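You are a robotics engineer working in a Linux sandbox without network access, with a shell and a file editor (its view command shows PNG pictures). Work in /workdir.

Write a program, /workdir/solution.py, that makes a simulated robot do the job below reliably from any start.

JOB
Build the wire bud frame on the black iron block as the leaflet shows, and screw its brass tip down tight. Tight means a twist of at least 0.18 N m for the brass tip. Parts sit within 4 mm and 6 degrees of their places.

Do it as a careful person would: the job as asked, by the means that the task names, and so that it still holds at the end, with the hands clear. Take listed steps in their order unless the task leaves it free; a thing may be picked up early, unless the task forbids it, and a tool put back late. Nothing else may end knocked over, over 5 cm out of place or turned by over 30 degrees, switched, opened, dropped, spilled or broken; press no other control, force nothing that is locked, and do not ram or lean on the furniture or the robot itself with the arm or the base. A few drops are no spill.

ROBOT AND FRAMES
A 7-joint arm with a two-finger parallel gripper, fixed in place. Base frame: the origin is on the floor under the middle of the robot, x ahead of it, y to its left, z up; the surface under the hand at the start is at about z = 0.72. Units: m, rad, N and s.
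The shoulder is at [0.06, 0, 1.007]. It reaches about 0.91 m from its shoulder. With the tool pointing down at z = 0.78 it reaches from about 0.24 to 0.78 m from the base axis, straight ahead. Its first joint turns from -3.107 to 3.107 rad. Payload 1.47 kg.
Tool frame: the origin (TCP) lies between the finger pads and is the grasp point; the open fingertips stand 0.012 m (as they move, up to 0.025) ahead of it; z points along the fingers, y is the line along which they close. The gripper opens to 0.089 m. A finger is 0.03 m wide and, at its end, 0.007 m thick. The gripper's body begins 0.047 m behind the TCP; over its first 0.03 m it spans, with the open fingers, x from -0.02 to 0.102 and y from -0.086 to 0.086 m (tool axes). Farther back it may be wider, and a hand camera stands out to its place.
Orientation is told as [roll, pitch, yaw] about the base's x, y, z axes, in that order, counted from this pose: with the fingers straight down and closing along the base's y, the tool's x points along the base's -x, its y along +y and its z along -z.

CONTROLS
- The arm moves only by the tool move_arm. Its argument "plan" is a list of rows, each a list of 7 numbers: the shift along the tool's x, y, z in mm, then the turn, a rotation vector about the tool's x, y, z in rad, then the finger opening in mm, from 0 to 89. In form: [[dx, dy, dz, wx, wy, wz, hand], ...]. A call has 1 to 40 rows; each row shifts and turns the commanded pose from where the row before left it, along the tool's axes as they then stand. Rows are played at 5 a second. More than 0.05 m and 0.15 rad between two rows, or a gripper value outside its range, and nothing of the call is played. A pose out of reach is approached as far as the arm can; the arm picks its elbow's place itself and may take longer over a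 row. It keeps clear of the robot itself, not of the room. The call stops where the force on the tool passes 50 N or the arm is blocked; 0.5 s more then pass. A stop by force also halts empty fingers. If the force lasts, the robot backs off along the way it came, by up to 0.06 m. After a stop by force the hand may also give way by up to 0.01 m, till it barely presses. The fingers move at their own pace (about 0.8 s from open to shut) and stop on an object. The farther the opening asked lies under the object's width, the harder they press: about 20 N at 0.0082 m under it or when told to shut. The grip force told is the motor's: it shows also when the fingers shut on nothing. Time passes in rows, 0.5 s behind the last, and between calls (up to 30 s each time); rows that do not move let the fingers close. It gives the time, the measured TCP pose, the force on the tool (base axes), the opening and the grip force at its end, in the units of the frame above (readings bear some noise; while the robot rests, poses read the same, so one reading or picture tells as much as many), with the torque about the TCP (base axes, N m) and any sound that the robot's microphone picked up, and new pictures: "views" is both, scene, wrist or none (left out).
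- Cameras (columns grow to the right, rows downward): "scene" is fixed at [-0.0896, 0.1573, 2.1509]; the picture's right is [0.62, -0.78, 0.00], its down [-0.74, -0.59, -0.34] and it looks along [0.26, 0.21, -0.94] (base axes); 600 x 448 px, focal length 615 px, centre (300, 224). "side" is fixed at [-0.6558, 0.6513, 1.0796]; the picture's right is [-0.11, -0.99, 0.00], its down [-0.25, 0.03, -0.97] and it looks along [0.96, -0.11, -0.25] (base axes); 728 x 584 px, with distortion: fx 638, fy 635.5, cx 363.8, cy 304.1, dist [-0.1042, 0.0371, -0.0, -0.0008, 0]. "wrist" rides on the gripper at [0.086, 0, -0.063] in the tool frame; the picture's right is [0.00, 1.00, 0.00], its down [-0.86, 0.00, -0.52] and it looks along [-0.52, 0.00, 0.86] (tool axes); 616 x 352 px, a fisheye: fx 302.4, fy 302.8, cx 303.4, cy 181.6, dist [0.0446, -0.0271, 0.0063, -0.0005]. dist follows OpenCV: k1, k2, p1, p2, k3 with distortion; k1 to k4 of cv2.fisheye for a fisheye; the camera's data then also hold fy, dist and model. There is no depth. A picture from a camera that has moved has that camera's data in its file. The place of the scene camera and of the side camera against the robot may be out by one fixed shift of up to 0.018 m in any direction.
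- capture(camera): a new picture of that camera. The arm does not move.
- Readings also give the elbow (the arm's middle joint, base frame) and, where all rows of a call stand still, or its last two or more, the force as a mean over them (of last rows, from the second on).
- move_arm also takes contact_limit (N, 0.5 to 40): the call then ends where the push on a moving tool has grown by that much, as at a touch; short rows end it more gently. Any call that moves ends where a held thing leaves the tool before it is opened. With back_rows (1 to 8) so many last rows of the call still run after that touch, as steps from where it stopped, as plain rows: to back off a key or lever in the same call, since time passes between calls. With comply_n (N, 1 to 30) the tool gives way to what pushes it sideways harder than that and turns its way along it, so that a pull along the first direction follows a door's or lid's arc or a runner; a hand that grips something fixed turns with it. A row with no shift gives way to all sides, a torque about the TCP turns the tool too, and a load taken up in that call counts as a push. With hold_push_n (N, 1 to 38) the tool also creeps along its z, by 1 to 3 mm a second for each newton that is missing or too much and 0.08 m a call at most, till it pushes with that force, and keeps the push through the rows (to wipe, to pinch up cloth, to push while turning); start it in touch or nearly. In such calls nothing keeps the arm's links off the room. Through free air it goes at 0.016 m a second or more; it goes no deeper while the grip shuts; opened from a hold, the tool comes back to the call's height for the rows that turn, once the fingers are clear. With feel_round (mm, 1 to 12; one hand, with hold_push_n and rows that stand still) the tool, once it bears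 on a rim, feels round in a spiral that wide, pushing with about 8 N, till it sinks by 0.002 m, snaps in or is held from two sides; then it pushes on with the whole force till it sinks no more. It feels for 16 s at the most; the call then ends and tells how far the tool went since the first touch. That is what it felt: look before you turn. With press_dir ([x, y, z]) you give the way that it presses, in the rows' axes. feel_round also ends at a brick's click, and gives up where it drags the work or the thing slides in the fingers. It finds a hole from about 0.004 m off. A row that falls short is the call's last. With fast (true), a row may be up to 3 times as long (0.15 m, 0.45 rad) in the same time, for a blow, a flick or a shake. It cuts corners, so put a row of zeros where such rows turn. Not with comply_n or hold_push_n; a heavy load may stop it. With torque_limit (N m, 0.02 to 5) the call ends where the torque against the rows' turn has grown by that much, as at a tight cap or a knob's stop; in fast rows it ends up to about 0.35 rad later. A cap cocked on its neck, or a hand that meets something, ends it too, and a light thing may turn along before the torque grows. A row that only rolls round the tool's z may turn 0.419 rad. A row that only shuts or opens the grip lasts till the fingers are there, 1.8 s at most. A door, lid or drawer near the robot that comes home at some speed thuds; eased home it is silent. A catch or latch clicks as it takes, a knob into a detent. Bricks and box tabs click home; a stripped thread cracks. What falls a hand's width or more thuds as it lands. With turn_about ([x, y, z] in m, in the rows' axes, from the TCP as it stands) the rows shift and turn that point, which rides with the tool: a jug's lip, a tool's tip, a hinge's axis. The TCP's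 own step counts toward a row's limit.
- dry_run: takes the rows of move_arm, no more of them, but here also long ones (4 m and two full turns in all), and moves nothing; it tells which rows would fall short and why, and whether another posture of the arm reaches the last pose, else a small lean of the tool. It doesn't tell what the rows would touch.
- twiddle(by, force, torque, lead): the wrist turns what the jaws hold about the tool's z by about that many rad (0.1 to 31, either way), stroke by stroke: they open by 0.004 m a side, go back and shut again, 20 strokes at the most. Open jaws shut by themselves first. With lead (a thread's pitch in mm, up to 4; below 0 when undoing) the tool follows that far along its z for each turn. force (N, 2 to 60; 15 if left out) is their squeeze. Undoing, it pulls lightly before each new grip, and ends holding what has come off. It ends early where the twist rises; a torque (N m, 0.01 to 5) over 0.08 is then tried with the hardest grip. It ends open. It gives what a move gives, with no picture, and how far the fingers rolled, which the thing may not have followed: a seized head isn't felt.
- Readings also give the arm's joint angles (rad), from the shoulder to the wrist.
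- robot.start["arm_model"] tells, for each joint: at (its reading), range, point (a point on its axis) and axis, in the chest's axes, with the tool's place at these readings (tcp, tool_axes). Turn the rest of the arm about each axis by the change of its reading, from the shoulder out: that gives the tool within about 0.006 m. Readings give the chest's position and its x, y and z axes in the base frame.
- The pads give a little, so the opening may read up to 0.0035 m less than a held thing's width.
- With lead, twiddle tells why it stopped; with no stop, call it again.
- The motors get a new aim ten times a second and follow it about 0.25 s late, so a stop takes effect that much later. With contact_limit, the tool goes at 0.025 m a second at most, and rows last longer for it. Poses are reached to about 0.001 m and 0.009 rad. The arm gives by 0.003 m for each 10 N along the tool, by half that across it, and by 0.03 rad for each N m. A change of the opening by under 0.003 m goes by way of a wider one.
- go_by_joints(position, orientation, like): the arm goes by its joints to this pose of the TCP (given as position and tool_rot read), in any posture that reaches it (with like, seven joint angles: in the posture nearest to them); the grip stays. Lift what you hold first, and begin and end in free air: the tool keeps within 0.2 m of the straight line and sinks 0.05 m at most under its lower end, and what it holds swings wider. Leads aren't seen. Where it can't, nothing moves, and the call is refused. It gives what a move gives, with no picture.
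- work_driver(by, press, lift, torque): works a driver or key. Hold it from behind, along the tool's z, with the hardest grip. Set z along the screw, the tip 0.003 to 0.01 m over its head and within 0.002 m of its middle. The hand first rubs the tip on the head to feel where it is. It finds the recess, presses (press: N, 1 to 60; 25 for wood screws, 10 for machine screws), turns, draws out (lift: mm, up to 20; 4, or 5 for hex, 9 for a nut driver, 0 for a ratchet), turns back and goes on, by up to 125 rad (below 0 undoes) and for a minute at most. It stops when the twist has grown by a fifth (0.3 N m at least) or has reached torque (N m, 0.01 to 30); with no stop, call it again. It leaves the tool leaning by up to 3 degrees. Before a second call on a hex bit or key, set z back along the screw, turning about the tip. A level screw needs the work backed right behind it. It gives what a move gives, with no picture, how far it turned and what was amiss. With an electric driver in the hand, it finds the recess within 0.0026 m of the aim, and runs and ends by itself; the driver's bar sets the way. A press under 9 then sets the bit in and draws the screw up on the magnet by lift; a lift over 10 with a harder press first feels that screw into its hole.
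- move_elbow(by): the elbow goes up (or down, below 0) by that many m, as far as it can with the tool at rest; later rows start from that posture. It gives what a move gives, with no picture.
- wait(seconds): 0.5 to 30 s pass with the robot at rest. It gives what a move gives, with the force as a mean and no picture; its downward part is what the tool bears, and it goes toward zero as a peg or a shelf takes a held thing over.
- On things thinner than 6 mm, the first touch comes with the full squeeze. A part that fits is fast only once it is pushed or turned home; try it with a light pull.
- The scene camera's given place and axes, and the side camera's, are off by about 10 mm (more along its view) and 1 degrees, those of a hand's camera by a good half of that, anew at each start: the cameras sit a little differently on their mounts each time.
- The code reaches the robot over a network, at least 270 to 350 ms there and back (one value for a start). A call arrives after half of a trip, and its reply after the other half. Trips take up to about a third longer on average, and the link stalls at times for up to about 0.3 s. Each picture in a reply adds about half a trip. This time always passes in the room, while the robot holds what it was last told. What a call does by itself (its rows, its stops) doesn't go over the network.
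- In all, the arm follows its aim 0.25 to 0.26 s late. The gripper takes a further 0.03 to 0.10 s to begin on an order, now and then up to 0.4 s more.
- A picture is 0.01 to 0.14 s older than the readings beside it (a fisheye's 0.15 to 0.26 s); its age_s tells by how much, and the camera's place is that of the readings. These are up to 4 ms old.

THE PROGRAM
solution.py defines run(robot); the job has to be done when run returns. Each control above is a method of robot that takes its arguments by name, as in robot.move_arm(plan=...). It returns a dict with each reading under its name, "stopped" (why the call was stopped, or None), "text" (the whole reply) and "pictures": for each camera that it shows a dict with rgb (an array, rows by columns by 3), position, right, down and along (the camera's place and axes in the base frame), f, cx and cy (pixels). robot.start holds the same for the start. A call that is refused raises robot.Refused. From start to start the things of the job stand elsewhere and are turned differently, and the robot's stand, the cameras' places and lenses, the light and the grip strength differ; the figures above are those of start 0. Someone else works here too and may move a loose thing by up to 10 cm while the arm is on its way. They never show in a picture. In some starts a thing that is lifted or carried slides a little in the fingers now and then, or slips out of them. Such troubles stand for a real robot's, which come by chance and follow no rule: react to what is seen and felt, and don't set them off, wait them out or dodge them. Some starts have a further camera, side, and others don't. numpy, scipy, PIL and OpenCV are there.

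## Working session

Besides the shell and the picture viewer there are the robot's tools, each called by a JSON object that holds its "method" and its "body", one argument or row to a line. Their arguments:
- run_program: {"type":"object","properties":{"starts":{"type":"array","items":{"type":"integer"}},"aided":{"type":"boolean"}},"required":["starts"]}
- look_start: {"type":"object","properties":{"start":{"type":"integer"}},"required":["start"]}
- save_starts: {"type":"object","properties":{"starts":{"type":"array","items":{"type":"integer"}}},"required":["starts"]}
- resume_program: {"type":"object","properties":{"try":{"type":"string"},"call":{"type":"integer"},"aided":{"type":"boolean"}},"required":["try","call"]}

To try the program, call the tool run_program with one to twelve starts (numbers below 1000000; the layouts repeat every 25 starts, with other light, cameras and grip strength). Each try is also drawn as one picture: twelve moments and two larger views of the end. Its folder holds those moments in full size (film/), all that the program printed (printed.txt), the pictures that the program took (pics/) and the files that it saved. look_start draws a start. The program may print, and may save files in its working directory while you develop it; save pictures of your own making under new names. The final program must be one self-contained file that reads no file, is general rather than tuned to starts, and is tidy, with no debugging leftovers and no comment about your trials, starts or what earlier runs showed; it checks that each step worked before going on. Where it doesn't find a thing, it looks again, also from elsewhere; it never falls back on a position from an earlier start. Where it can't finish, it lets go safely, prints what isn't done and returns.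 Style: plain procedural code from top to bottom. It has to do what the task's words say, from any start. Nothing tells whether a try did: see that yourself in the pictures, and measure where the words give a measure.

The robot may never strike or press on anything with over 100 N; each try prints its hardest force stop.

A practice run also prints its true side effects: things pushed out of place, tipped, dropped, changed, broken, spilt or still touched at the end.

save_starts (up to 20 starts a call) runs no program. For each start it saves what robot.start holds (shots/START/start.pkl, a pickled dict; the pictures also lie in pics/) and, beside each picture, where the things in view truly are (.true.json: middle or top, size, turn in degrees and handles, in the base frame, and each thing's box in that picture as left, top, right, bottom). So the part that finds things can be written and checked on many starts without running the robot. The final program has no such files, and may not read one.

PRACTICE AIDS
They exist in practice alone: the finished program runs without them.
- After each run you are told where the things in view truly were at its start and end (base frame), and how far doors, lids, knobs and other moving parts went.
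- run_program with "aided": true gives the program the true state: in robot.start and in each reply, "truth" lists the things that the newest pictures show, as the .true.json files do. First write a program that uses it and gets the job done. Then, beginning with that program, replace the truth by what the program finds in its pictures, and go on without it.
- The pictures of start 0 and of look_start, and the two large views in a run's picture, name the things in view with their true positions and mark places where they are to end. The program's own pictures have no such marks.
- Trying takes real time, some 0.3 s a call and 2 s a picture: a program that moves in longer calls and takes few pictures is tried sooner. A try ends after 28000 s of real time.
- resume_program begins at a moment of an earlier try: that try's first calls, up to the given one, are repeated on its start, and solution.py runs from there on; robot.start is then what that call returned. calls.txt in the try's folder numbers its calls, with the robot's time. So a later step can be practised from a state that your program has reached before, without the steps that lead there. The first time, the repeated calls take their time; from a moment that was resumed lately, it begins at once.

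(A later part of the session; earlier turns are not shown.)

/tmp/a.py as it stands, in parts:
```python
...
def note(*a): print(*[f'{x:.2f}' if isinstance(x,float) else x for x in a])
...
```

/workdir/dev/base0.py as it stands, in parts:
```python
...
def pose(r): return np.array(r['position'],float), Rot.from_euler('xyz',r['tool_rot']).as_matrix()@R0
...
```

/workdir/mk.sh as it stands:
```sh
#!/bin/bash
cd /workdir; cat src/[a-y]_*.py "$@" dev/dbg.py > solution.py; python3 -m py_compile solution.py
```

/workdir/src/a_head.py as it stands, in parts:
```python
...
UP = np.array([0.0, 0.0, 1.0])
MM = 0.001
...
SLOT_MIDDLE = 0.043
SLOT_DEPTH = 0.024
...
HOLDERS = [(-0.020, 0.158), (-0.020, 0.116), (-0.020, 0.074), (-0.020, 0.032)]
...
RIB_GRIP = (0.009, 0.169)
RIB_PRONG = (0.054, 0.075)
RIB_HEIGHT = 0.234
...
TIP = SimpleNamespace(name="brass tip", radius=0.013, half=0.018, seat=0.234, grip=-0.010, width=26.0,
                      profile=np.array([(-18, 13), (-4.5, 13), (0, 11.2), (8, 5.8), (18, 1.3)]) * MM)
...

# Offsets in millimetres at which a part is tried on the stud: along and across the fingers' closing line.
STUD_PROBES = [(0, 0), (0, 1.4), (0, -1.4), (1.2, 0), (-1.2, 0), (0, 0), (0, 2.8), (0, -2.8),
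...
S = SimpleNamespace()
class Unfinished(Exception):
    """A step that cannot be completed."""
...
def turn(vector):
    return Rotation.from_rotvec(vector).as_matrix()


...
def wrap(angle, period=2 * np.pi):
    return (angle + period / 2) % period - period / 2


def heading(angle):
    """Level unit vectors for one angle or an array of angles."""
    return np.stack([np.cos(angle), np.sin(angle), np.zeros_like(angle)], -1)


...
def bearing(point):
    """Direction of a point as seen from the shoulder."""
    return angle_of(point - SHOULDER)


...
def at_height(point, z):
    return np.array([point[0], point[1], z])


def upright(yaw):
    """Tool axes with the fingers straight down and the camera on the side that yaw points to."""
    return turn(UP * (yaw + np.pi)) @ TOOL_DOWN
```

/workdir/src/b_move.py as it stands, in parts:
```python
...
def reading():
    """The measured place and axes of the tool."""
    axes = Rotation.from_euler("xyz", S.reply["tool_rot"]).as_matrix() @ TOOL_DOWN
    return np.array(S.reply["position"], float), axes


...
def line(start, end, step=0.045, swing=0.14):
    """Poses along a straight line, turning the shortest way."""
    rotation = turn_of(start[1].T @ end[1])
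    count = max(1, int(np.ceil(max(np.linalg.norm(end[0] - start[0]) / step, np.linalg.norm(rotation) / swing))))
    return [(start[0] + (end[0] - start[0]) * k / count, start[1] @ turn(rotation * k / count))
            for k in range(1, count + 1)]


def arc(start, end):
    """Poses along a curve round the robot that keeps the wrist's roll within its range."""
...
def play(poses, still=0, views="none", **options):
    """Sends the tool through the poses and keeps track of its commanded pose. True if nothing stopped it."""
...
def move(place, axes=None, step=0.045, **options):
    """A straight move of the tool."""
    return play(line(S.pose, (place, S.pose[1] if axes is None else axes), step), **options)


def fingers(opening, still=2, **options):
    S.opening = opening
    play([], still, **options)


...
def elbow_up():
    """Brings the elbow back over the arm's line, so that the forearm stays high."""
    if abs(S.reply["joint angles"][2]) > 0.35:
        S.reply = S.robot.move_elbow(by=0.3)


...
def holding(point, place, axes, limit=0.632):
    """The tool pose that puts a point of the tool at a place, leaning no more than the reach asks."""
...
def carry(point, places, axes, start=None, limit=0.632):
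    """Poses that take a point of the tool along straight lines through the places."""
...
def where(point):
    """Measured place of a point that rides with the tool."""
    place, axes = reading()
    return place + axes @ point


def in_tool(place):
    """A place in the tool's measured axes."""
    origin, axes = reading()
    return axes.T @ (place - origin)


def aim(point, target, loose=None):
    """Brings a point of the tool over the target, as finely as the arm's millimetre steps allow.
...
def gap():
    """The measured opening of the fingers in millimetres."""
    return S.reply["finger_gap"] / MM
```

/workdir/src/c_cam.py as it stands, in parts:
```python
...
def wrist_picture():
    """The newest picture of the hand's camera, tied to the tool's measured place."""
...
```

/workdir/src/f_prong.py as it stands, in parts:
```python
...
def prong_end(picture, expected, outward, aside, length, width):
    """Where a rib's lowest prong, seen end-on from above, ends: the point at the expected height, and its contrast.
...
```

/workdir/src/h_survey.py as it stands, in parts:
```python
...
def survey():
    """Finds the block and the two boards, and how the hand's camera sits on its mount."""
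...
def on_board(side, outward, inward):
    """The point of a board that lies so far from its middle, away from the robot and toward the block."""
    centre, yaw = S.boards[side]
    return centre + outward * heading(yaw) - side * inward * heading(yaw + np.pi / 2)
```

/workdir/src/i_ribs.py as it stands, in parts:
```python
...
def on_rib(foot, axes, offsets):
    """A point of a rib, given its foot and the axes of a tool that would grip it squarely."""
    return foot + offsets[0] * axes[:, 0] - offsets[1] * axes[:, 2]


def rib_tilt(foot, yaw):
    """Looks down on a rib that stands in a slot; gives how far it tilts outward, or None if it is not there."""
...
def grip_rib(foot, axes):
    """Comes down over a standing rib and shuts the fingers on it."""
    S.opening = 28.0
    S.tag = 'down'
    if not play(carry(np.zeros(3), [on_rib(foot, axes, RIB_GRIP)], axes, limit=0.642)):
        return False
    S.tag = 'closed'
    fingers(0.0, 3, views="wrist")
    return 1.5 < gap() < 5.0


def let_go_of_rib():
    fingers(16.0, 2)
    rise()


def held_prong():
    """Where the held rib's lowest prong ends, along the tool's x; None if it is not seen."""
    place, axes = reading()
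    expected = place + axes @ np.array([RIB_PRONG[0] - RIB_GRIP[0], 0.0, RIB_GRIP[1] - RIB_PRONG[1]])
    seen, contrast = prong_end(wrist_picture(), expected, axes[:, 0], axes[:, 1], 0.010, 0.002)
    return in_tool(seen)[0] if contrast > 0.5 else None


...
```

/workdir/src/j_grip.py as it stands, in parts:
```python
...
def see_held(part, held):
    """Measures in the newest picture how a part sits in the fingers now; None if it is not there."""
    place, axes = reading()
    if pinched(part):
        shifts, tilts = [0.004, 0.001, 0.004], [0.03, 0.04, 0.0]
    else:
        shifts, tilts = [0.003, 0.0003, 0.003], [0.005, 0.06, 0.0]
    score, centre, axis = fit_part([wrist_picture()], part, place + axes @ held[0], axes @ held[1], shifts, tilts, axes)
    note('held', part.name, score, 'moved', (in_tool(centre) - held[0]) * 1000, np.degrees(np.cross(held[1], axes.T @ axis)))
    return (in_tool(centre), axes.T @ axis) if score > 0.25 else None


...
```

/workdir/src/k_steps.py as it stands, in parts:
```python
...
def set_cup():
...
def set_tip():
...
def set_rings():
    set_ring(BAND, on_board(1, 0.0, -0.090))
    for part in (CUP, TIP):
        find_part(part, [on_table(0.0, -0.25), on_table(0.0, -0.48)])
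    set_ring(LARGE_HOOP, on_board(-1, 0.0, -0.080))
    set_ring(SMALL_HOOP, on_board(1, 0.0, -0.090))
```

```bash
cd /workdir && python3 - <<'E'
s=open('src/i_ribs.py').read()
a=s.index("def held_prong(")
s=s[:a]+'''def stands_upright(foot, yaw):
    """Checks that a rib stands in a slot, and rights it if it is wedged. False if it is not there."""
    axes = upright(yaw)
    for _ in range(4):
        S.tag = 'over'
        tilt = rib_tilt(foot, yaw)
        if tilt is None or abs(tilt) < 0.045:
            return tilt is not None
        if grip_rib(foot, turn(heading(yaw + np.pi / 2) * tilt) @ axes):
            S.tag = 'right'
            play(line(S.pose, holding(np.zeros(3), on_rib(foot, axes, RIB_GRIP), axes, 0.642), 0.006))
        let_go_of_rib()
    return False


def held_prong():
    """Where the held rib's lowest prong ends, along the tool's x; None if it is not seen."""
    place, axes = reading()
    expected = place + axes @ np.array([RIB_PRONG[0] - RIB_GRIP[0], 0.0, RIB_GRIP[1] - RIB_PRONG[1]])
    seen, contrast = prong_end(wrist_picture(), expected, axes[:, 0], axes[:, 1], 0.014, 0.002)
    note('prong', (in_tool(seen) - in_tool(expected)) * 1000, contrast)
    return in_tool(seen)[0] if contrast > 0.6 else None


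def carry_rib(foot, way):
    """Lifts the gripped rib and brings it just over the block, a little outside the slot that points that way."""
    beside = S.block + (SLOT_MIDDLE + 0.025) * heading(way)
    high = S.block[2] + RIB_HEIGHT + 0.011
    S.tag = 'lift'
    poses = line(S.pose, (S.pose[0] + 0.024 * UP, S.pose[1]), 0.008)
    poses += carry(foot, [at_height(where(foot), high)], S.pose[1], poses[-1])
    poses += arc(poses[-1], holding(foot, at_height(beside, high), upright(way)))
    poses += carry(foot, [beside + 0.016 * UP], upright(way), poses[-1], 0.64)
    return play(poses, still=3, views="wrist") and gap() > 1.0


def insert_rib(foot, slid, way):
    """Feels for the slot with the rib's foot and pushes it home. False if the rib has left the fingers.

    slid is how far the prong has been seen to shift outward in the fingers.
    """
    mouth = S.block + SLOT_MIDDLE * heading(way)
    outward, aside = heading(way), heading(way + np.pi / 2)
    sag = 0.0
    for along, across in SLOT_PROBES:
        shift = 1.6 * (slid - 0.26 * sag) * (abs(slid) > 0.7 * MM) + along * MM
        point = foot + [shift, 0.0, sag]
        axes = turn(aside * max(0.0, shift - 0.002) / RIB_GRIP[1]) @ upright(way)
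        target = mouth + across * MM * aside
        S.tag = 'aim'
        play(carry(point, [target + (0.005 if sag else 0.012) * UP], axes, limit=0.643), still=2)
        aim(point, target, outward)
        miss = target - where(point)
        top = S.pose[0]
        S.tag = 'push'
        move(top - (where(foot)[2] - mouth[2] + SLOT_DEPTH + 0.004) * UP, contact_limit=3.0)
        depth = mouth[2] - where(foot)[2]
        note('probe', along, across, 'slid', slid * 1000, 'shift', shift * 1000, 'miss', np.array([miss @ outward, miss @ aside]) * 1000, 'depth', depth * 1000, gap())
        if gap() < 1.0:
            return False
        if depth > 0.005:
            if depth < SLOT_DEPTH - 0.003:
                move(S.pose[0] - (SLOT_DEPTH - depth) * UP, contact_limit=6.0)
            return True
        sag = max(0.1 * MM, 0.5 * MM - depth)
        S.tag = 'back'
        move(S.pose[0] + 0.005 * UP)
    raise Unfinished("a rib does not go into its slot")


def set_rib(source, yaw, way):
    """Takes the rib from the holder at source and stands it in the slot that points that way."""
    seat = S.block + SLOT_MIDDLE * heading(way) - SLOT_DEPTH * UP
    for _ in range(4):
        if not stands_upright(source, yaw):
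            raise Unfinished("a rib is not in its holder")
        if grip_rib(source, upright(yaw)):
            foot, before = in_tool(source) * [1, 0, 1], held_prong()
            if carry_rib(foot, way):
                now = held_prong()
                if insert_rib(foot, 0.0 if before is None or now is None else now - before, way):
                    S.tag = 'open'
                    let_go_of_rib()
                    if stands_upright(seat, way):
                        return
                    raise Unfinished("a rib does not stand in its slot")
        note('LOST', S.reply['text'].splitlines()[-1][:50], S.reply['position'], [(t['centre'], t['tilt']) for t in S.reply.get('truth') or [] if t['name'] == 'wire rib' and t['tilt'] > 2])
        let_go_of_rib()
    raise Unfinished("a rib could not be carried to its slot")


def set_ribs():
    ways = sorted(S.yaw + np.arange(8) * np.pi / 4, key=lambda way: wrap(way - bearing(S.block)))
    for holder, left, right in zip(HOLDERS, ways[4:], ways[3::-1]):
        for side, way in ((1, left), (-1, right)):
            set_rib(on_board(side, *holder), S.boards[side][1], way)
'''
s=s.replace('''    S.opening = 28.0
    S.tag = 'down'
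''','''    S.opening = 28.0
    elbow_up()
    S.tag = 'down'
''')
open('src/i_ribs.py','w').write(s)
s=open('src/a_head.py').read()
s=s.replace('''# Offsets in millimetres at which a part is tried on the stud''','''# Offsets in millimetres at which a rib's foot is tried on its slot: along and across it.
SLOT_PROBES = ([(0, 0), (0, 0), (-2.5, 0), (2.5, 0), (-5, 0), (5, 0), (0, 1.5), (0, -1.5), (-7.5, 0), (7.5, 0)]
               + [(along, across) for along in (-2.5, 2.5, -5, 5) for across in (1.5, -1.5)]
               + [(-10, 0), (10, 0), (-12.5, 0), (12.5, 0), (0, 3), (0, -3)])

# Offsets in millimetres at which a part is tried on the stud''')
open('src/a_head.py','w').write(s)
s=open('src/j_grip.py').read()
s=s.replace("[0.005, 0.06, 0.0]","[0.005, 0.01 if part is TIP else 0.06, 0.0]")
open('src/j_grip.py','w').write(s)
E
cat > src/z_run.py <<'E'


# ---------------------------------------------------------------- the job

def run(robot):
    S.robot, S.reply, S.opening, S.mount, S.loose = robot, robot.start, 89.0, np.zeros(6), {}
    S.pose = reading()
    try:
        survey()
        set_ribs()
        set_rings()
        set_cup()
        set_tip()
        print("done")
    except Unfinished as trouble:
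        note('UNFINISHED', trouble)
        print("Not done:", trouble)
E
./mk.sh src/z_run.py
```

```text
(no output)
```

{"method": "run_program", "body": {
  "starts": [0,2,6,8,12,13,14,18],
  "aided": true
}}

```text
start 0: the program ran to its end; ended at 837 s after 226 calls; force stops 0; side effects: none; picture: runs/017_start0/film.png
truly, at the start (base frame, m): iron block middle [0.286, 0.505, 0.848], turned -48.0 degrees; wire rib middle [0.159, 0.568, 0.846], turned 44.0 degrees; wire rib middle [0.13, 0.598, 0.846], turned 44.0 degrees; wire rib middle [0.101, 0.629, 0.846], turned 44.0 degrees; wire rib middle [0.072, 0.659, 0.846], turned 44.0 degrees; wire rib middle [0.346, 0.391, 0.846], turned 45.0 degrees; wire rib middle [0.375, 0.362, 0.846], turned 45.0 degrees; wire rib middle [0.405, 0.332, 0.846], turned 45.0 degrees; wire rib middle [0.435, 0.302, 0.846], turned 45.0 degrees; woven wire band middle [-0.003, 0.749, 0.74], turned -46.0 degrees; large twisted hoop middle [0.523, 0.225, 0.744], turned -45.0 degrees; small twisted hoop middle [-0.003, 0.749, 0.744], turned -46.0 degrees; crown cup middle [0.666, 0.132, 0.731], turned 139.0 degrees; brass tip middle [0.415, 0.17, 0.742], turned -37.0 degrees; parts board middle [0.059, 0.684, 0.733], turned -46.0 degrees; long piece of binding wire middle [0.257, 0.674, 0.721]
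truly, at the end (base frame, m): iron block middle [0.286, 0.505, 0.848], turned -48.0 degrees; wire rib middle [0.289, 0.56, 0.843], turned 87.0 degrees; wire rib middle [0.25, 0.546, 0.843], turned 132.0 degrees; wire rib middle [0.231, 0.508, 0.843], turned 177.0 degrees; wire rib middle [0.243, 0.47, 0.843], turned -138.0 degrees; wire rib middle [0.327, 0.542, 0.843], turned 42.0 degrees; wire rib middle [0.341, 0.502, 0.843], turned -3.0 degrees; wire rib middle [0.322, 0.464, 0.843], turned -48.0 degrees; wire rib middle [0.285, 0.45, 0.843], turned -93.0 degrees; woven wire band middle [0.285, 0.506, 0.813], turned -75.0 degrees; large twisted hoop middle [0.286, 0.503, 0.871], turned -24.0 degrees; small twisted hoop middle [0.285, 0.505, 0.916], turned -86.0 degrees; crown cup middle [0.285, 0.505, 0.955], turned -170.0 degrees; brass tip middle [0.286, 0.505, 0.984], turned 64.0 degrees; leaflet middle [0.42, 0.733, 0.853], turned -37.0 degrees
truly, parts that move: long hooked wire end middle turns from 0 (shut) to 178 (open) degrees: 0 at the start, 0 to 0 on the way, 0 at the end
done

start 2: the program ran to its end; ended at 895 s after 249 calls; force stops 0; side effects: none; picture: runs/017_start2/film.png
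truly, at the start (base frame, m): iron block middle [0.661, -0.025, 0.848], turned -83.0 degrees; wire rib middle [0.625, 0.106, 0.846], turned 0.0 degrees; wire rib middle [0.625, 0.148, 0.846], turned 0.0 degrees; wire rib middle [0.625, 0.19, 0.846], turned 0.0 degrees; wire rib middle [0.625, 0.232, 0.846], turned 0.0 degrees; wire rib middle [0.615, -0.155, 0.846], turned 2.0 degrees; wire rib middle [0.617, -0.197, 0.846], turned 2.0 degrees; wire rib middle [0.618, -0.239, 0.846], turned 2.0 degrees; wire rib middle [0.62, -0.281, 0.846], turned 2.0 degrees; woven wire band middle [0.633, 0.349, 0.74], turned -90.0 degrees; large twisted hoop middle [0.632, -0.397, 0.744], turned -88.0 degrees; small twisted hoop middle [0.633, 0.349, 0.744], turned -90.0 degrees; crown cup middle [0.524, -0.596, 0.731], turned 3.0 degrees; brass tip middle [0.581, -0.525, 0.742], turned 103.0 degrees; parts board middle [0.629, -0.317, 0.733], turned -88.0 degrees
truly, at the end (base frame, m): iron block middle [0.661, -0.025, 0.848], turned -83.0 degrees; wire rib middle [0.715, -0.015, 0.843], turned 7.0 degrees; wire rib middle [0.693, 0.02, 0.843], turned 52.0 degrees; wire rib middle [0.653, 0.03, 0.843], turned 97.0 degrees; wire rib middle [0.619, 0.01, 0.843], turned 142.0 degrees; wire rib middle [0.705, -0.058, 0.843], turned -38.0 degrees; wire rib middle [0.668, -0.079, 0.843], turned -83.0 degrees; wire rib middle [0.627, -0.068, 0.843], turned -128.0 degrees; wire rib middle [0.607, -0.034, 0.843], turned -173.0 degrees; woven wire band middle [0.659, -0.025, 0.813], turned -156.0 degrees; large twisted hoop middle [0.659, -0.026, 0.871], turned -93.0 degrees; small twisted hoop middle [0.661, -0.024, 0.916], turned -141.0 degrees; crown cup middle [0.662, -0.025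, 0.955], turned 52.0 degrees; brass tip middle [0.661, -0.025, 0.984], turned 147.0 degrees; leaflet middle [0.9, 0.0, 0.853], turned -86.0 degrees
truly, parts that move: long hooked wire end tip turns from 0 (shut) to 178 (open) degrees: 0 at the start, 0 to 0 on the way, 0 at the end
done

start 6: the program ran to its end; ended at 543 s after 172 calls; force stops 0; side effects: none; picture: runs/017_start6/film.png
truly, at the start (base frame, m): iron block middle [0.518, 0.4, 0.848], turned -32.0 degrees; wire rib middle [0.395, 0.477, 0.846], turned 47.0 degrees; wire rib middle [0.365, 0.506, 0.846], turned 47.0 degrees; wire rib middle [0.334, 0.535, 0.846], turned 47.0 degrees; wire rib middle [0.303, 0.564, 0.846], turned 47.0 degrees; wire rib middle [0.596, 0.258, 0.846], turned 46.0 degrees; wire rib middle [0.626, 0.229, 0.846], turned 46.0 degrees; wire rib middle [0.656, 0.2, 0.846], turned 46.0 degrees; wire rib middle [0.686, 0.17, 0.846], turned 46.0 degrees; woven wire band middle [0.223, 0.65, 0.74], turned -43.0 degrees; large twisted hoop middle [0.775, 0.095, 0.744], turned -44.0 degrees; small twisted hoop middle [0.223, 0.65, 0.744], turned -43.0 degrees; crown cup middle [0.464, 0.26, 0.731], turned 168.0 degrees; brass tip middle [0.731, 0.315, 0.733], turned 139.0 degrees; parts board middle [0.289, 0.588, 0.733], turned -43.0 degrees; long piece of binding wire middle [0.505, 0.568, 0.721]
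truly, at the end (base frame, m): iron block middle [0.518, 0.4, 0.848], turned -32.0 degrees; wire rib middle [0.545, 0.447, 0.843], turned 58.0 degrees; wire rib middle [0.505, 0.453, 0.843], turned 103.0 degrees; wire rib middle [0.47, 0.427, 0.843], turned 148.0 degrees; wire rib middle [0.464, 0.389, 0.843], turned -167.0 degrees; wire rib middle [0.572, 0.412, 0.843], turned 13.0 degrees; wire rib middle [0.564, 0.37, 0.843], turned -32.0 degrees; wire rib middle [0.531, 0.347, 0.843], turned -77.0 degrees; wire rib middle [0.491, 0.352, 0.843], turned -122.0 degrees; woven wire band middle [0.518, 0.4, 0.813], turned -104.0 degrees; large twisted hoop middle [0.517, 0.398, 0.871], turned -46.0 degrees; small twisted hoop middle [0.517, 0.399, 0.916], turned -90.0 degrees; crown cup middle [0.464, 0.26, 0.731], turned 168.0 degrees; brass tip middle [0.731, 0.315, 0.733], turned 139.0 degrees; wire S-hook middle [0.827, 0.318, 0.722], turned 70.0 degrees; kinked length of wire middle [0.843, 0.436, 0.721]
truly, parts that move: long hooked wire end tip turns from 0 (shut) to 178 (open) degrees: 0 at the start, 0 to 0 on the way, 0 at the end
Not done: the crown cup is out of reach

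start 8: the program ran to its end; ended at 448 s after 158 calls; force stops 0; side effects: bud hoop is still touched; picture: runs/017_start8/film.png
truly, at the start (base frame, m): iron block middle [0.561, 0.388, 0.848], turned -47.0 degrees; wire rib middle [0.419, 0.432, 0.846], turned 42.0 degrees; wire rib middle [0.391, 0.463, 0.846], turned 42.0 degrees; wire rib middle [0.363, 0.494, 0.846], turned 42.0 degrees; wire rib middle [0.335, 0.525, 0.846], turned 42.0 degrees; wire rib middle [0.628, 0.25, 0.846], turned 45.0 degrees; wire rib middle [0.658, 0.22, 0.846], turned 45.0 degrees; wire rib middle [0.688, 0.191, 0.846], turned 45.0 degrees; wire rib middle [0.717, 0.161, 0.846], turned 45.0 degrees; woven wire band middle [0.261, 0.618, 0.74], turned -48.0 degrees; large twisted hoop middle [0.805, 0.084, 0.744], turned -45.0 degrees; small twisted hoop middle [0.261, 0.618, 0.744], turned -48.0 degrees; crown cup middle [0.539, 0.215, 0.736], turned 118.0 degrees; brass tip middle [0.882, -0.057, 0.738], turned 109.0 degrees; parts board middle [0.322, 0.551, 0.733], turned -48.0 degrees
truly, at the end (base frame, m): iron block middle [0.561, 0.388, 0.848], turned -48.0 degrees; wire rib middle [0.6, 0.427, 0.843], turned 42.0 degrees; wire rib middle [0.561, 0.443, 0.843], turned 87.0 degrees; wire rib middle [0.525, 0.429, 0.843], turned 132.0 degrees; wire rib middle [0.506, 0.393, 0.843], turned 177.0 degrees; wire rib middle [0.617, 0.386, 0.843], turned -3.0 degrees; wire rib middle [0.599, 0.346, 0.843], turned -48.0 degrees; wire rib middle [0.555, 0.33, 0.843], turned -93.0 degrees; wire rib middle [0.521, 0.347, 0.843], turned -138.0 degrees; woven wire band middle [0.562, 0.386, 0.813], turned -117.0 degrees; large twisted hoop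 middle [0.538, 0.329, 0.973], turned -74.0 degrees; small twisted hoop middle [0.261, 0.618, 0.744], turned -48.0 degrees; crown cup middle [0.539, 0.215, 0.736], turned 118.0 degrees; brass tip middle [0.882, -0.057, 0.738], turned 109.0 degrees; long piece of binding wire middle [0.54, 0.533, 0.721]; leaflet middle [0.713, 0.588, 0.853], turned -44.0 degrees
Not done: the large hoop does not go down over the ribs

start 12: the program ran to its end; ended at 862 s after 282 calls; force stops 0; side effects: none; picture: runs/017_start12/film.png
truly, at the start (base frame, m): iron block middle [0.572, 0.298, 0.848], turned -143.0 degrees; wire rib middle [0.417, 0.383, 0.846], turned 44.0 degrees; wire rib middle [0.387, 0.413, 0.846], turned 44.0 degrees; wire rib middle [0.358, 0.443, 0.846], turned 44.0 degrees; wire rib middle [0.329, 0.473, 0.846], turned 44.0 degrees; wire rib middle [0.628, 0.179, 0.846], turned 45.0 degrees; wire rib middle [0.658, 0.149, 0.846], turned 45.0 degrees; wire rib middle [0.688, 0.12, 0.846], turned 45.0 degrees; wire rib middle [0.717, 0.09, 0.846], turned 45.0 degrees; woven wire band middle [0.252, 0.563, 0.74], turned -46.0 degrees; large twisted hoop middle [0.805, 0.013, 0.744], turned -45.0 degrees; small twisted hoop middle [0.252, 0.563, 0.744], turned -46.0 degrees; crown cup middle [0.573, 0.071, 0.735], turned -4.0 degrees; brass tip middle [0.907, -0.136, 0.738], turned 64.0 degrees; parts board middle [0.315, 0.499, 0.733], turned -46.0 degrees
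truly, at the end (base frame, m): iron block middle [0.572, 0.298, 0.848], turned -143.0 degrees; wire rib middle [0.615, 0.331, 0.843], turned 37.0 degrees; wire rib middle [0.579, 0.352, 0.843], turned 82.0 degrees; wire rib middle [0.539, 0.342, 0.843], turned 127.0 degrees; wire rib middle [0.517, 0.306, 0.843], turned 172.0 degrees; wire rib middle [0.626, 0.29, 0.843], turned -8.0 degrees; wire rib middle [0.604, 0.253, 0.843], turned -53.0 degrees; wire rib middle [0.564, 0.243, 0.843], turned -98.0 degrees; wire rib middle [0.529, 0.262, 0.843], turned -143.0 degrees; woven wire band middle [0.569, 0.297, 0.813], turned -125.0 degrees; large twisted hoop middle [0.57, 0.297, 0.871], turned -66.0 degrees; small twisted hoop middle [0.57, 0.297, 0.916], turned -86.0 degrees; crown cup middle [0.571, 0.298, 0.955], turned 20.0 degrees; brass tip middle [0.857, -0.111, 0.733], turned -10.0 degrees; parts board middle [0.749, 0.07, 0.733], turned -45.0 degrees; wire S-hook middle [0.912, 0.148, 0.722], turned 120.0 degrees
truly, parts that move: long hooked wire end middle turns from 0 (shut) to 178 (open) degrees: 0 at the start, 0 to 0 on the way, 0 at the end; long hooked wire end tip turns from 0 (shut) to 178 (open) degrees: 0 at the start, 0 to 0 on the way, 0 at the end
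Not done: the brass tip could not be gripped

start 13: the program ran to its end; ended at 1116 s after 317 calls; force stops 0; side effects: none; picture: runs/017_start13/film.png
truly, at the start (base frame, m): iron block middle [0.698, -0.005, 0.848], turned -90.0 degrees; wire rib middle [0.649, 0.165, 0.846], turned 0.0 degrees; wire rib middle [0.649, 0.207, 0.846], turned 0.0 degrees; wire rib middle [0.649, 0.249, 0.846], turned 0.0 degrees; wire rib middle [0.649, 0.291, 0.846], turned 0.0 degrees; wire rib middle [0.671, -0.118, 0.846], turned 0.0 degrees; wire rib middle [0.671, -0.16, 0.846], turned 0.0 degrees; wire rib middle [0.671, -0.202, 0.846], turned 0.0 degrees; wire rib middle [0.671, -0.244, 0.846], turned 0.0 degrees; woven wire band middle [0.658, 0.409, 0.74], turned -90.0 degrees; large twisted hoop middle [0.679, -0.36, 0.744], turned -90.0 degrees; small twisted hoop middle [0.658, 0.409, 0.744], turned -90.0 degrees; crown cup middle [0.772, -0.214, 0.74], turned 102.0 degrees; brass tip middle [0.564, -0.352, 0.738], turned 146.0 degrees; parts board middle [0.679, -0.28, 0.733], turned -90.0 degrees; wire S-hook middle [0.86, -0.26, 0.722], turned 25.0 degrees
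truly, at the end (base frame, m): iron block middle [0.698, -0.005, 0.848], turned -90.0 degrees; wire rib middle [0.753, -0.002, 0.843], turned 0.0 degrees; wire rib middle [0.738, 0.033, 0.843], turned 45.0 degrees; wire rib middle [0.695, 0.051, 0.843], turned 90.0 degrees; wire rib middle [0.657, 0.032, 0.843], turned 135.0 degrees; wire rib middle [0.735, -0.045, 0.843], turned -45.0 degrees; wire rib middle [0.698, -0.06, 0.843], turned -90.0 degrees; wire rib middle [0.659, -0.044, 0.843], turned -135.0 degrees; wire rib middle [0.643, -0.007, 0.843], turned 180.0 degrees; woven wire band middle [0.696, -0.005, 0.813], turned -163.0 degrees; large twisted hoop middle [0.698, -0.002, 0.871], turned -161.0 degrees; small twisted hoop middle [0.697, -0.002, 0.916], turned -113.0 degrees; crown cup middle [0.698, -0.004, 0.955], turned 119.0 degrees; brass tip middle [0.667, 0.105, 0.733], turned -47.0 degrees; long piece of binding wire middle [0.809, 0.145, 0.721]; parts board middle [0.657, 0.319, 0.733], turned -90.0 degrees
truly, parts that move: long hooked wire end middle turns from 0 (shut) to 178 (open) degrees: 0 at the start, 0 to 0 on the way, 0 at the end; long hooked wire end turns from 0 (shut) to 178 (open) degrees: -0 at the start, -0 to -0 on the way, -0 at the end; long hooked wire end tip turns from 0 (shut) to 178 (open) degrees: 0 at the start, 0 to 0 on the way, 0 at the end
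Not done: the brass tip could not be gripped

start 14: the program ran to its end; ended at 212 s after 84 calls; force stops 0; side effects: none; picture: runs/017_start14/film.png
truly, at the start (base frame, m): iron block middle [0.53, -0.089, 0.848], turned -17.0 degrees; wire rib middle [0.518, 0.062, 0.846], turned 0.0 degrees; wire rib middle [0.517, 0.104, 0.846], turned 0.0 degrees; wire rib middle [0.517, 0.146, 0.846], turned 0.0 degrees; wire rib middle [0.517, 0.188, 0.846], turned 0.0 degrees; wire rib middle [0.52, -0.219, 0.846], turned -1.0 degrees; wire rib middle [0.519, -0.261, 0.846], turned -1.0 degrees; wire rib middle [0.519, -0.303, 0.846], turned -1.0 degrees; wire rib middle [0.518, -0.345, 0.846], turned -1.0 degrees; woven wire band middle [0.525, 0.306, 0.74], turned -90.0 degrees; large twisted hoop middle [0.525, -0.462, 0.744], turned -91.0 degrees; small twisted hoop middle [0.525, 0.306, 0.744], turned -90.0 degrees; crown cup middle [0.462, -0.632, 0.731], turned 21.0 degrees; brass tip middle [0.603, -0.667, 0.738], turned -93.0 degrees; parts board middle [0.526, -0.382, 0.733], turned -91.0 degrees
truly, at the end (base frame, m): iron block middle [0.53, -0.089, 0.848], turned -17.0 degrees; wire rib middle [0.578, -0.063, 0.843], turned 28.0 degrees; wire rib middle [0.546, -0.036, 0.843], turned 73.0 degrees; wire rib middle [0.504, -0.041, 0.843], turned 118.0 degrees; wire rib middle [0.517, 0.189, 0.846], turned 0.0 degrees; wire rib middle [0.583, -0.102, 0.843], turned -17.0 degrees; wire rib middle [0.558, -0.136, 0.843], turned -62.0 degrees; wire rib middle [0.517, -0.143, 0.843], turned -107.0 degrees; wire rib middle [0.518, -0.345, 0.846], turned -1.0 degrees; woven wire band middle [0.525, 0.306, 0.74], turned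 -90.0 degrees; large twisted hoop middle [0.525, -0.462, 0.744], turned -91.0 degrees; small twisted hoop middle [0.525, 0.306, 0.744], turned -90.0 degrees; crown cup middle [0.462, -0.632, 0.731], turned 21.0 degrees; brass tip middle [0.603, -0.667, 0.738], turned -93.0 degrees; leaflet middle [0.785, -0.004, 0.853], turned -96.0 degrees; parts board middle [0.526, -0.382, 0.733], turned -91.0 degrees
Not done: a rib does not stand in its slot

start 18: the program ran to its end; ended at 144 s after 55 calls; force stops 0; side effects: none; picture: runs/017_start18/film.png
truly, at the start (base frame, m): iron block middle [0.34, 0.49, 0.848], turned -51.0 degrees; wire rib middle [0.207, 0.592, 0.846], turned 43.0 degrees; wire rib middle [0.178, 0.623, 0.846], turned 43.0 degrees; wire rib middle [0.149, 0.653, 0.846], turned 43.0 degrees; wire rib middle [0.121, 0.684, 0.846], turned 43.0 degrees; wire rib middle [0.416, 0.391, 0.846], turned 45.0 degrees; wire rib middle [0.446, 0.362, 0.846], turned 45.0 degrees; wire rib middle [0.476, 0.332, 0.846], turned 45.0 degrees; wire rib middle [0.505, 0.302, 0.846], turned 45.0 degrees; woven wire band middle [0.046, 0.775, 0.74], turned -47.0 degrees; large twisted hoop middle [0.593, 0.225, 0.744], turned -45.0 degrees; small twisted hoop middle [0.046, 0.775, 0.744], turned -47.0 degrees; crown cup middle [0.724, 0.135, 0.731], turned -128.0 degrees; brass tip middle [0.443, 0.187, 0.738], turned -176.0 degrees
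truly, at the end (base frame, m): iron block middle [0.34, 0.49, 0.848], turned -51.0 degrees; wire rib middle [0.344, 0.545, 0.843], turned 84.0 degrees; wire rib middle [0.216, 0.715, 0.734], turned -27.0 degrees; wire rib middle [0.148, 0.655, 0.846], turned 43.0 degrees; wire rib middle [0.12, 0.684, 0.846], turned 43.0 degrees; wire rib middle [0.385, 0.523, 0.843], turned 39.0 degrees; wire rib middle [0.446, 0.362, 0.846], turned 45.0 degrees; wire rib middle [0.476, 0.332, 0.846], turned 45.0 degrees; wire rib middle [0.505, 0.302, 0.846], turned 45.0 degrees; woven wire band middle [0.046, 0.775, 0.74], turned -47.0 degrees; large twisted hoop middle [0.593, 0.225, 0.744], turned -45.0 degrees; small twisted hoop middle [0.046, 0.775, 0.744], turned -47.0 degrees; crown cup middle [0.724, 0.135, 0.731], turned -128.0 degrees; brass tip middle [0.443, 0.187, 0.738], turned -176.0 degrees; parts board middle [0.108, 0.71, 0.733], turned -47.0 degrees; long piece of binding wire middle [0.328, 0.674, 0.721]
Not done: a rib is not in its holder
```

```bash
cd /workdir && ls && wc -l src/*.py dev/*.py && cat mk.sh nt.sh && ls tries 2>/dev/null | tail -20
```

```text
__pycache__
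dev
he4.npy
mk.sh
nt.sh
pics
runs
shots
solution.py
src
start0
tab.py
v
   126 src/a_head.py
   227 src/b_move.py
    61 src/c_cam.py
    77 src/d_block.py
    72 src/e_board.py
    27 src/f_prong.py
   158 src/g_parts.py
    77 src/h_survey.py
   132 src/i_ribs.py
   273 src/j_grip.py
   159 src/k_steps.py
    17 src/z_run.py
    14 dev/_res.py
    53 dev/ba0.py
   108 dev/base0.py
    22 dev/cal9.py
    36 dev/camu.py
     8 dev/d9.py
    28 dev/dbg.py
    20 dev/e1.py
    24 dev/e2.py
    23 dev/e3.py
    24 dev/e4.py
    25 dev/e5.py
    26 dev/e6.py
    50 dev/e7.py
    19 dev/e8.py
     1 dev/known.py
    13 dev/lib.py
    30 dev/mkres.py
    12 dev/mont.py
    19 dev/t1.py
    31 dev/x1.py
     7 dev/x2.py
    59 dev/x3.py
   123 dev/x4.py
    31 dev/x5.py
     6 dev/x6.py
  2218 total
#!/bin/bash
cd /workdir; cat src/[a-y]_*.py "$@" dev/dbg.py > solution.py; python3 -m py_compile solution.py
#!/bin/bash
cat /workdir/runs/$1/notes.txt | sed 's/array//g; s/  */ /g; s/stopped in row [0-9]*: the force on the tool changed.*got/TOUCH/; s/ None / /' | cut -c1-${2:-220}
```

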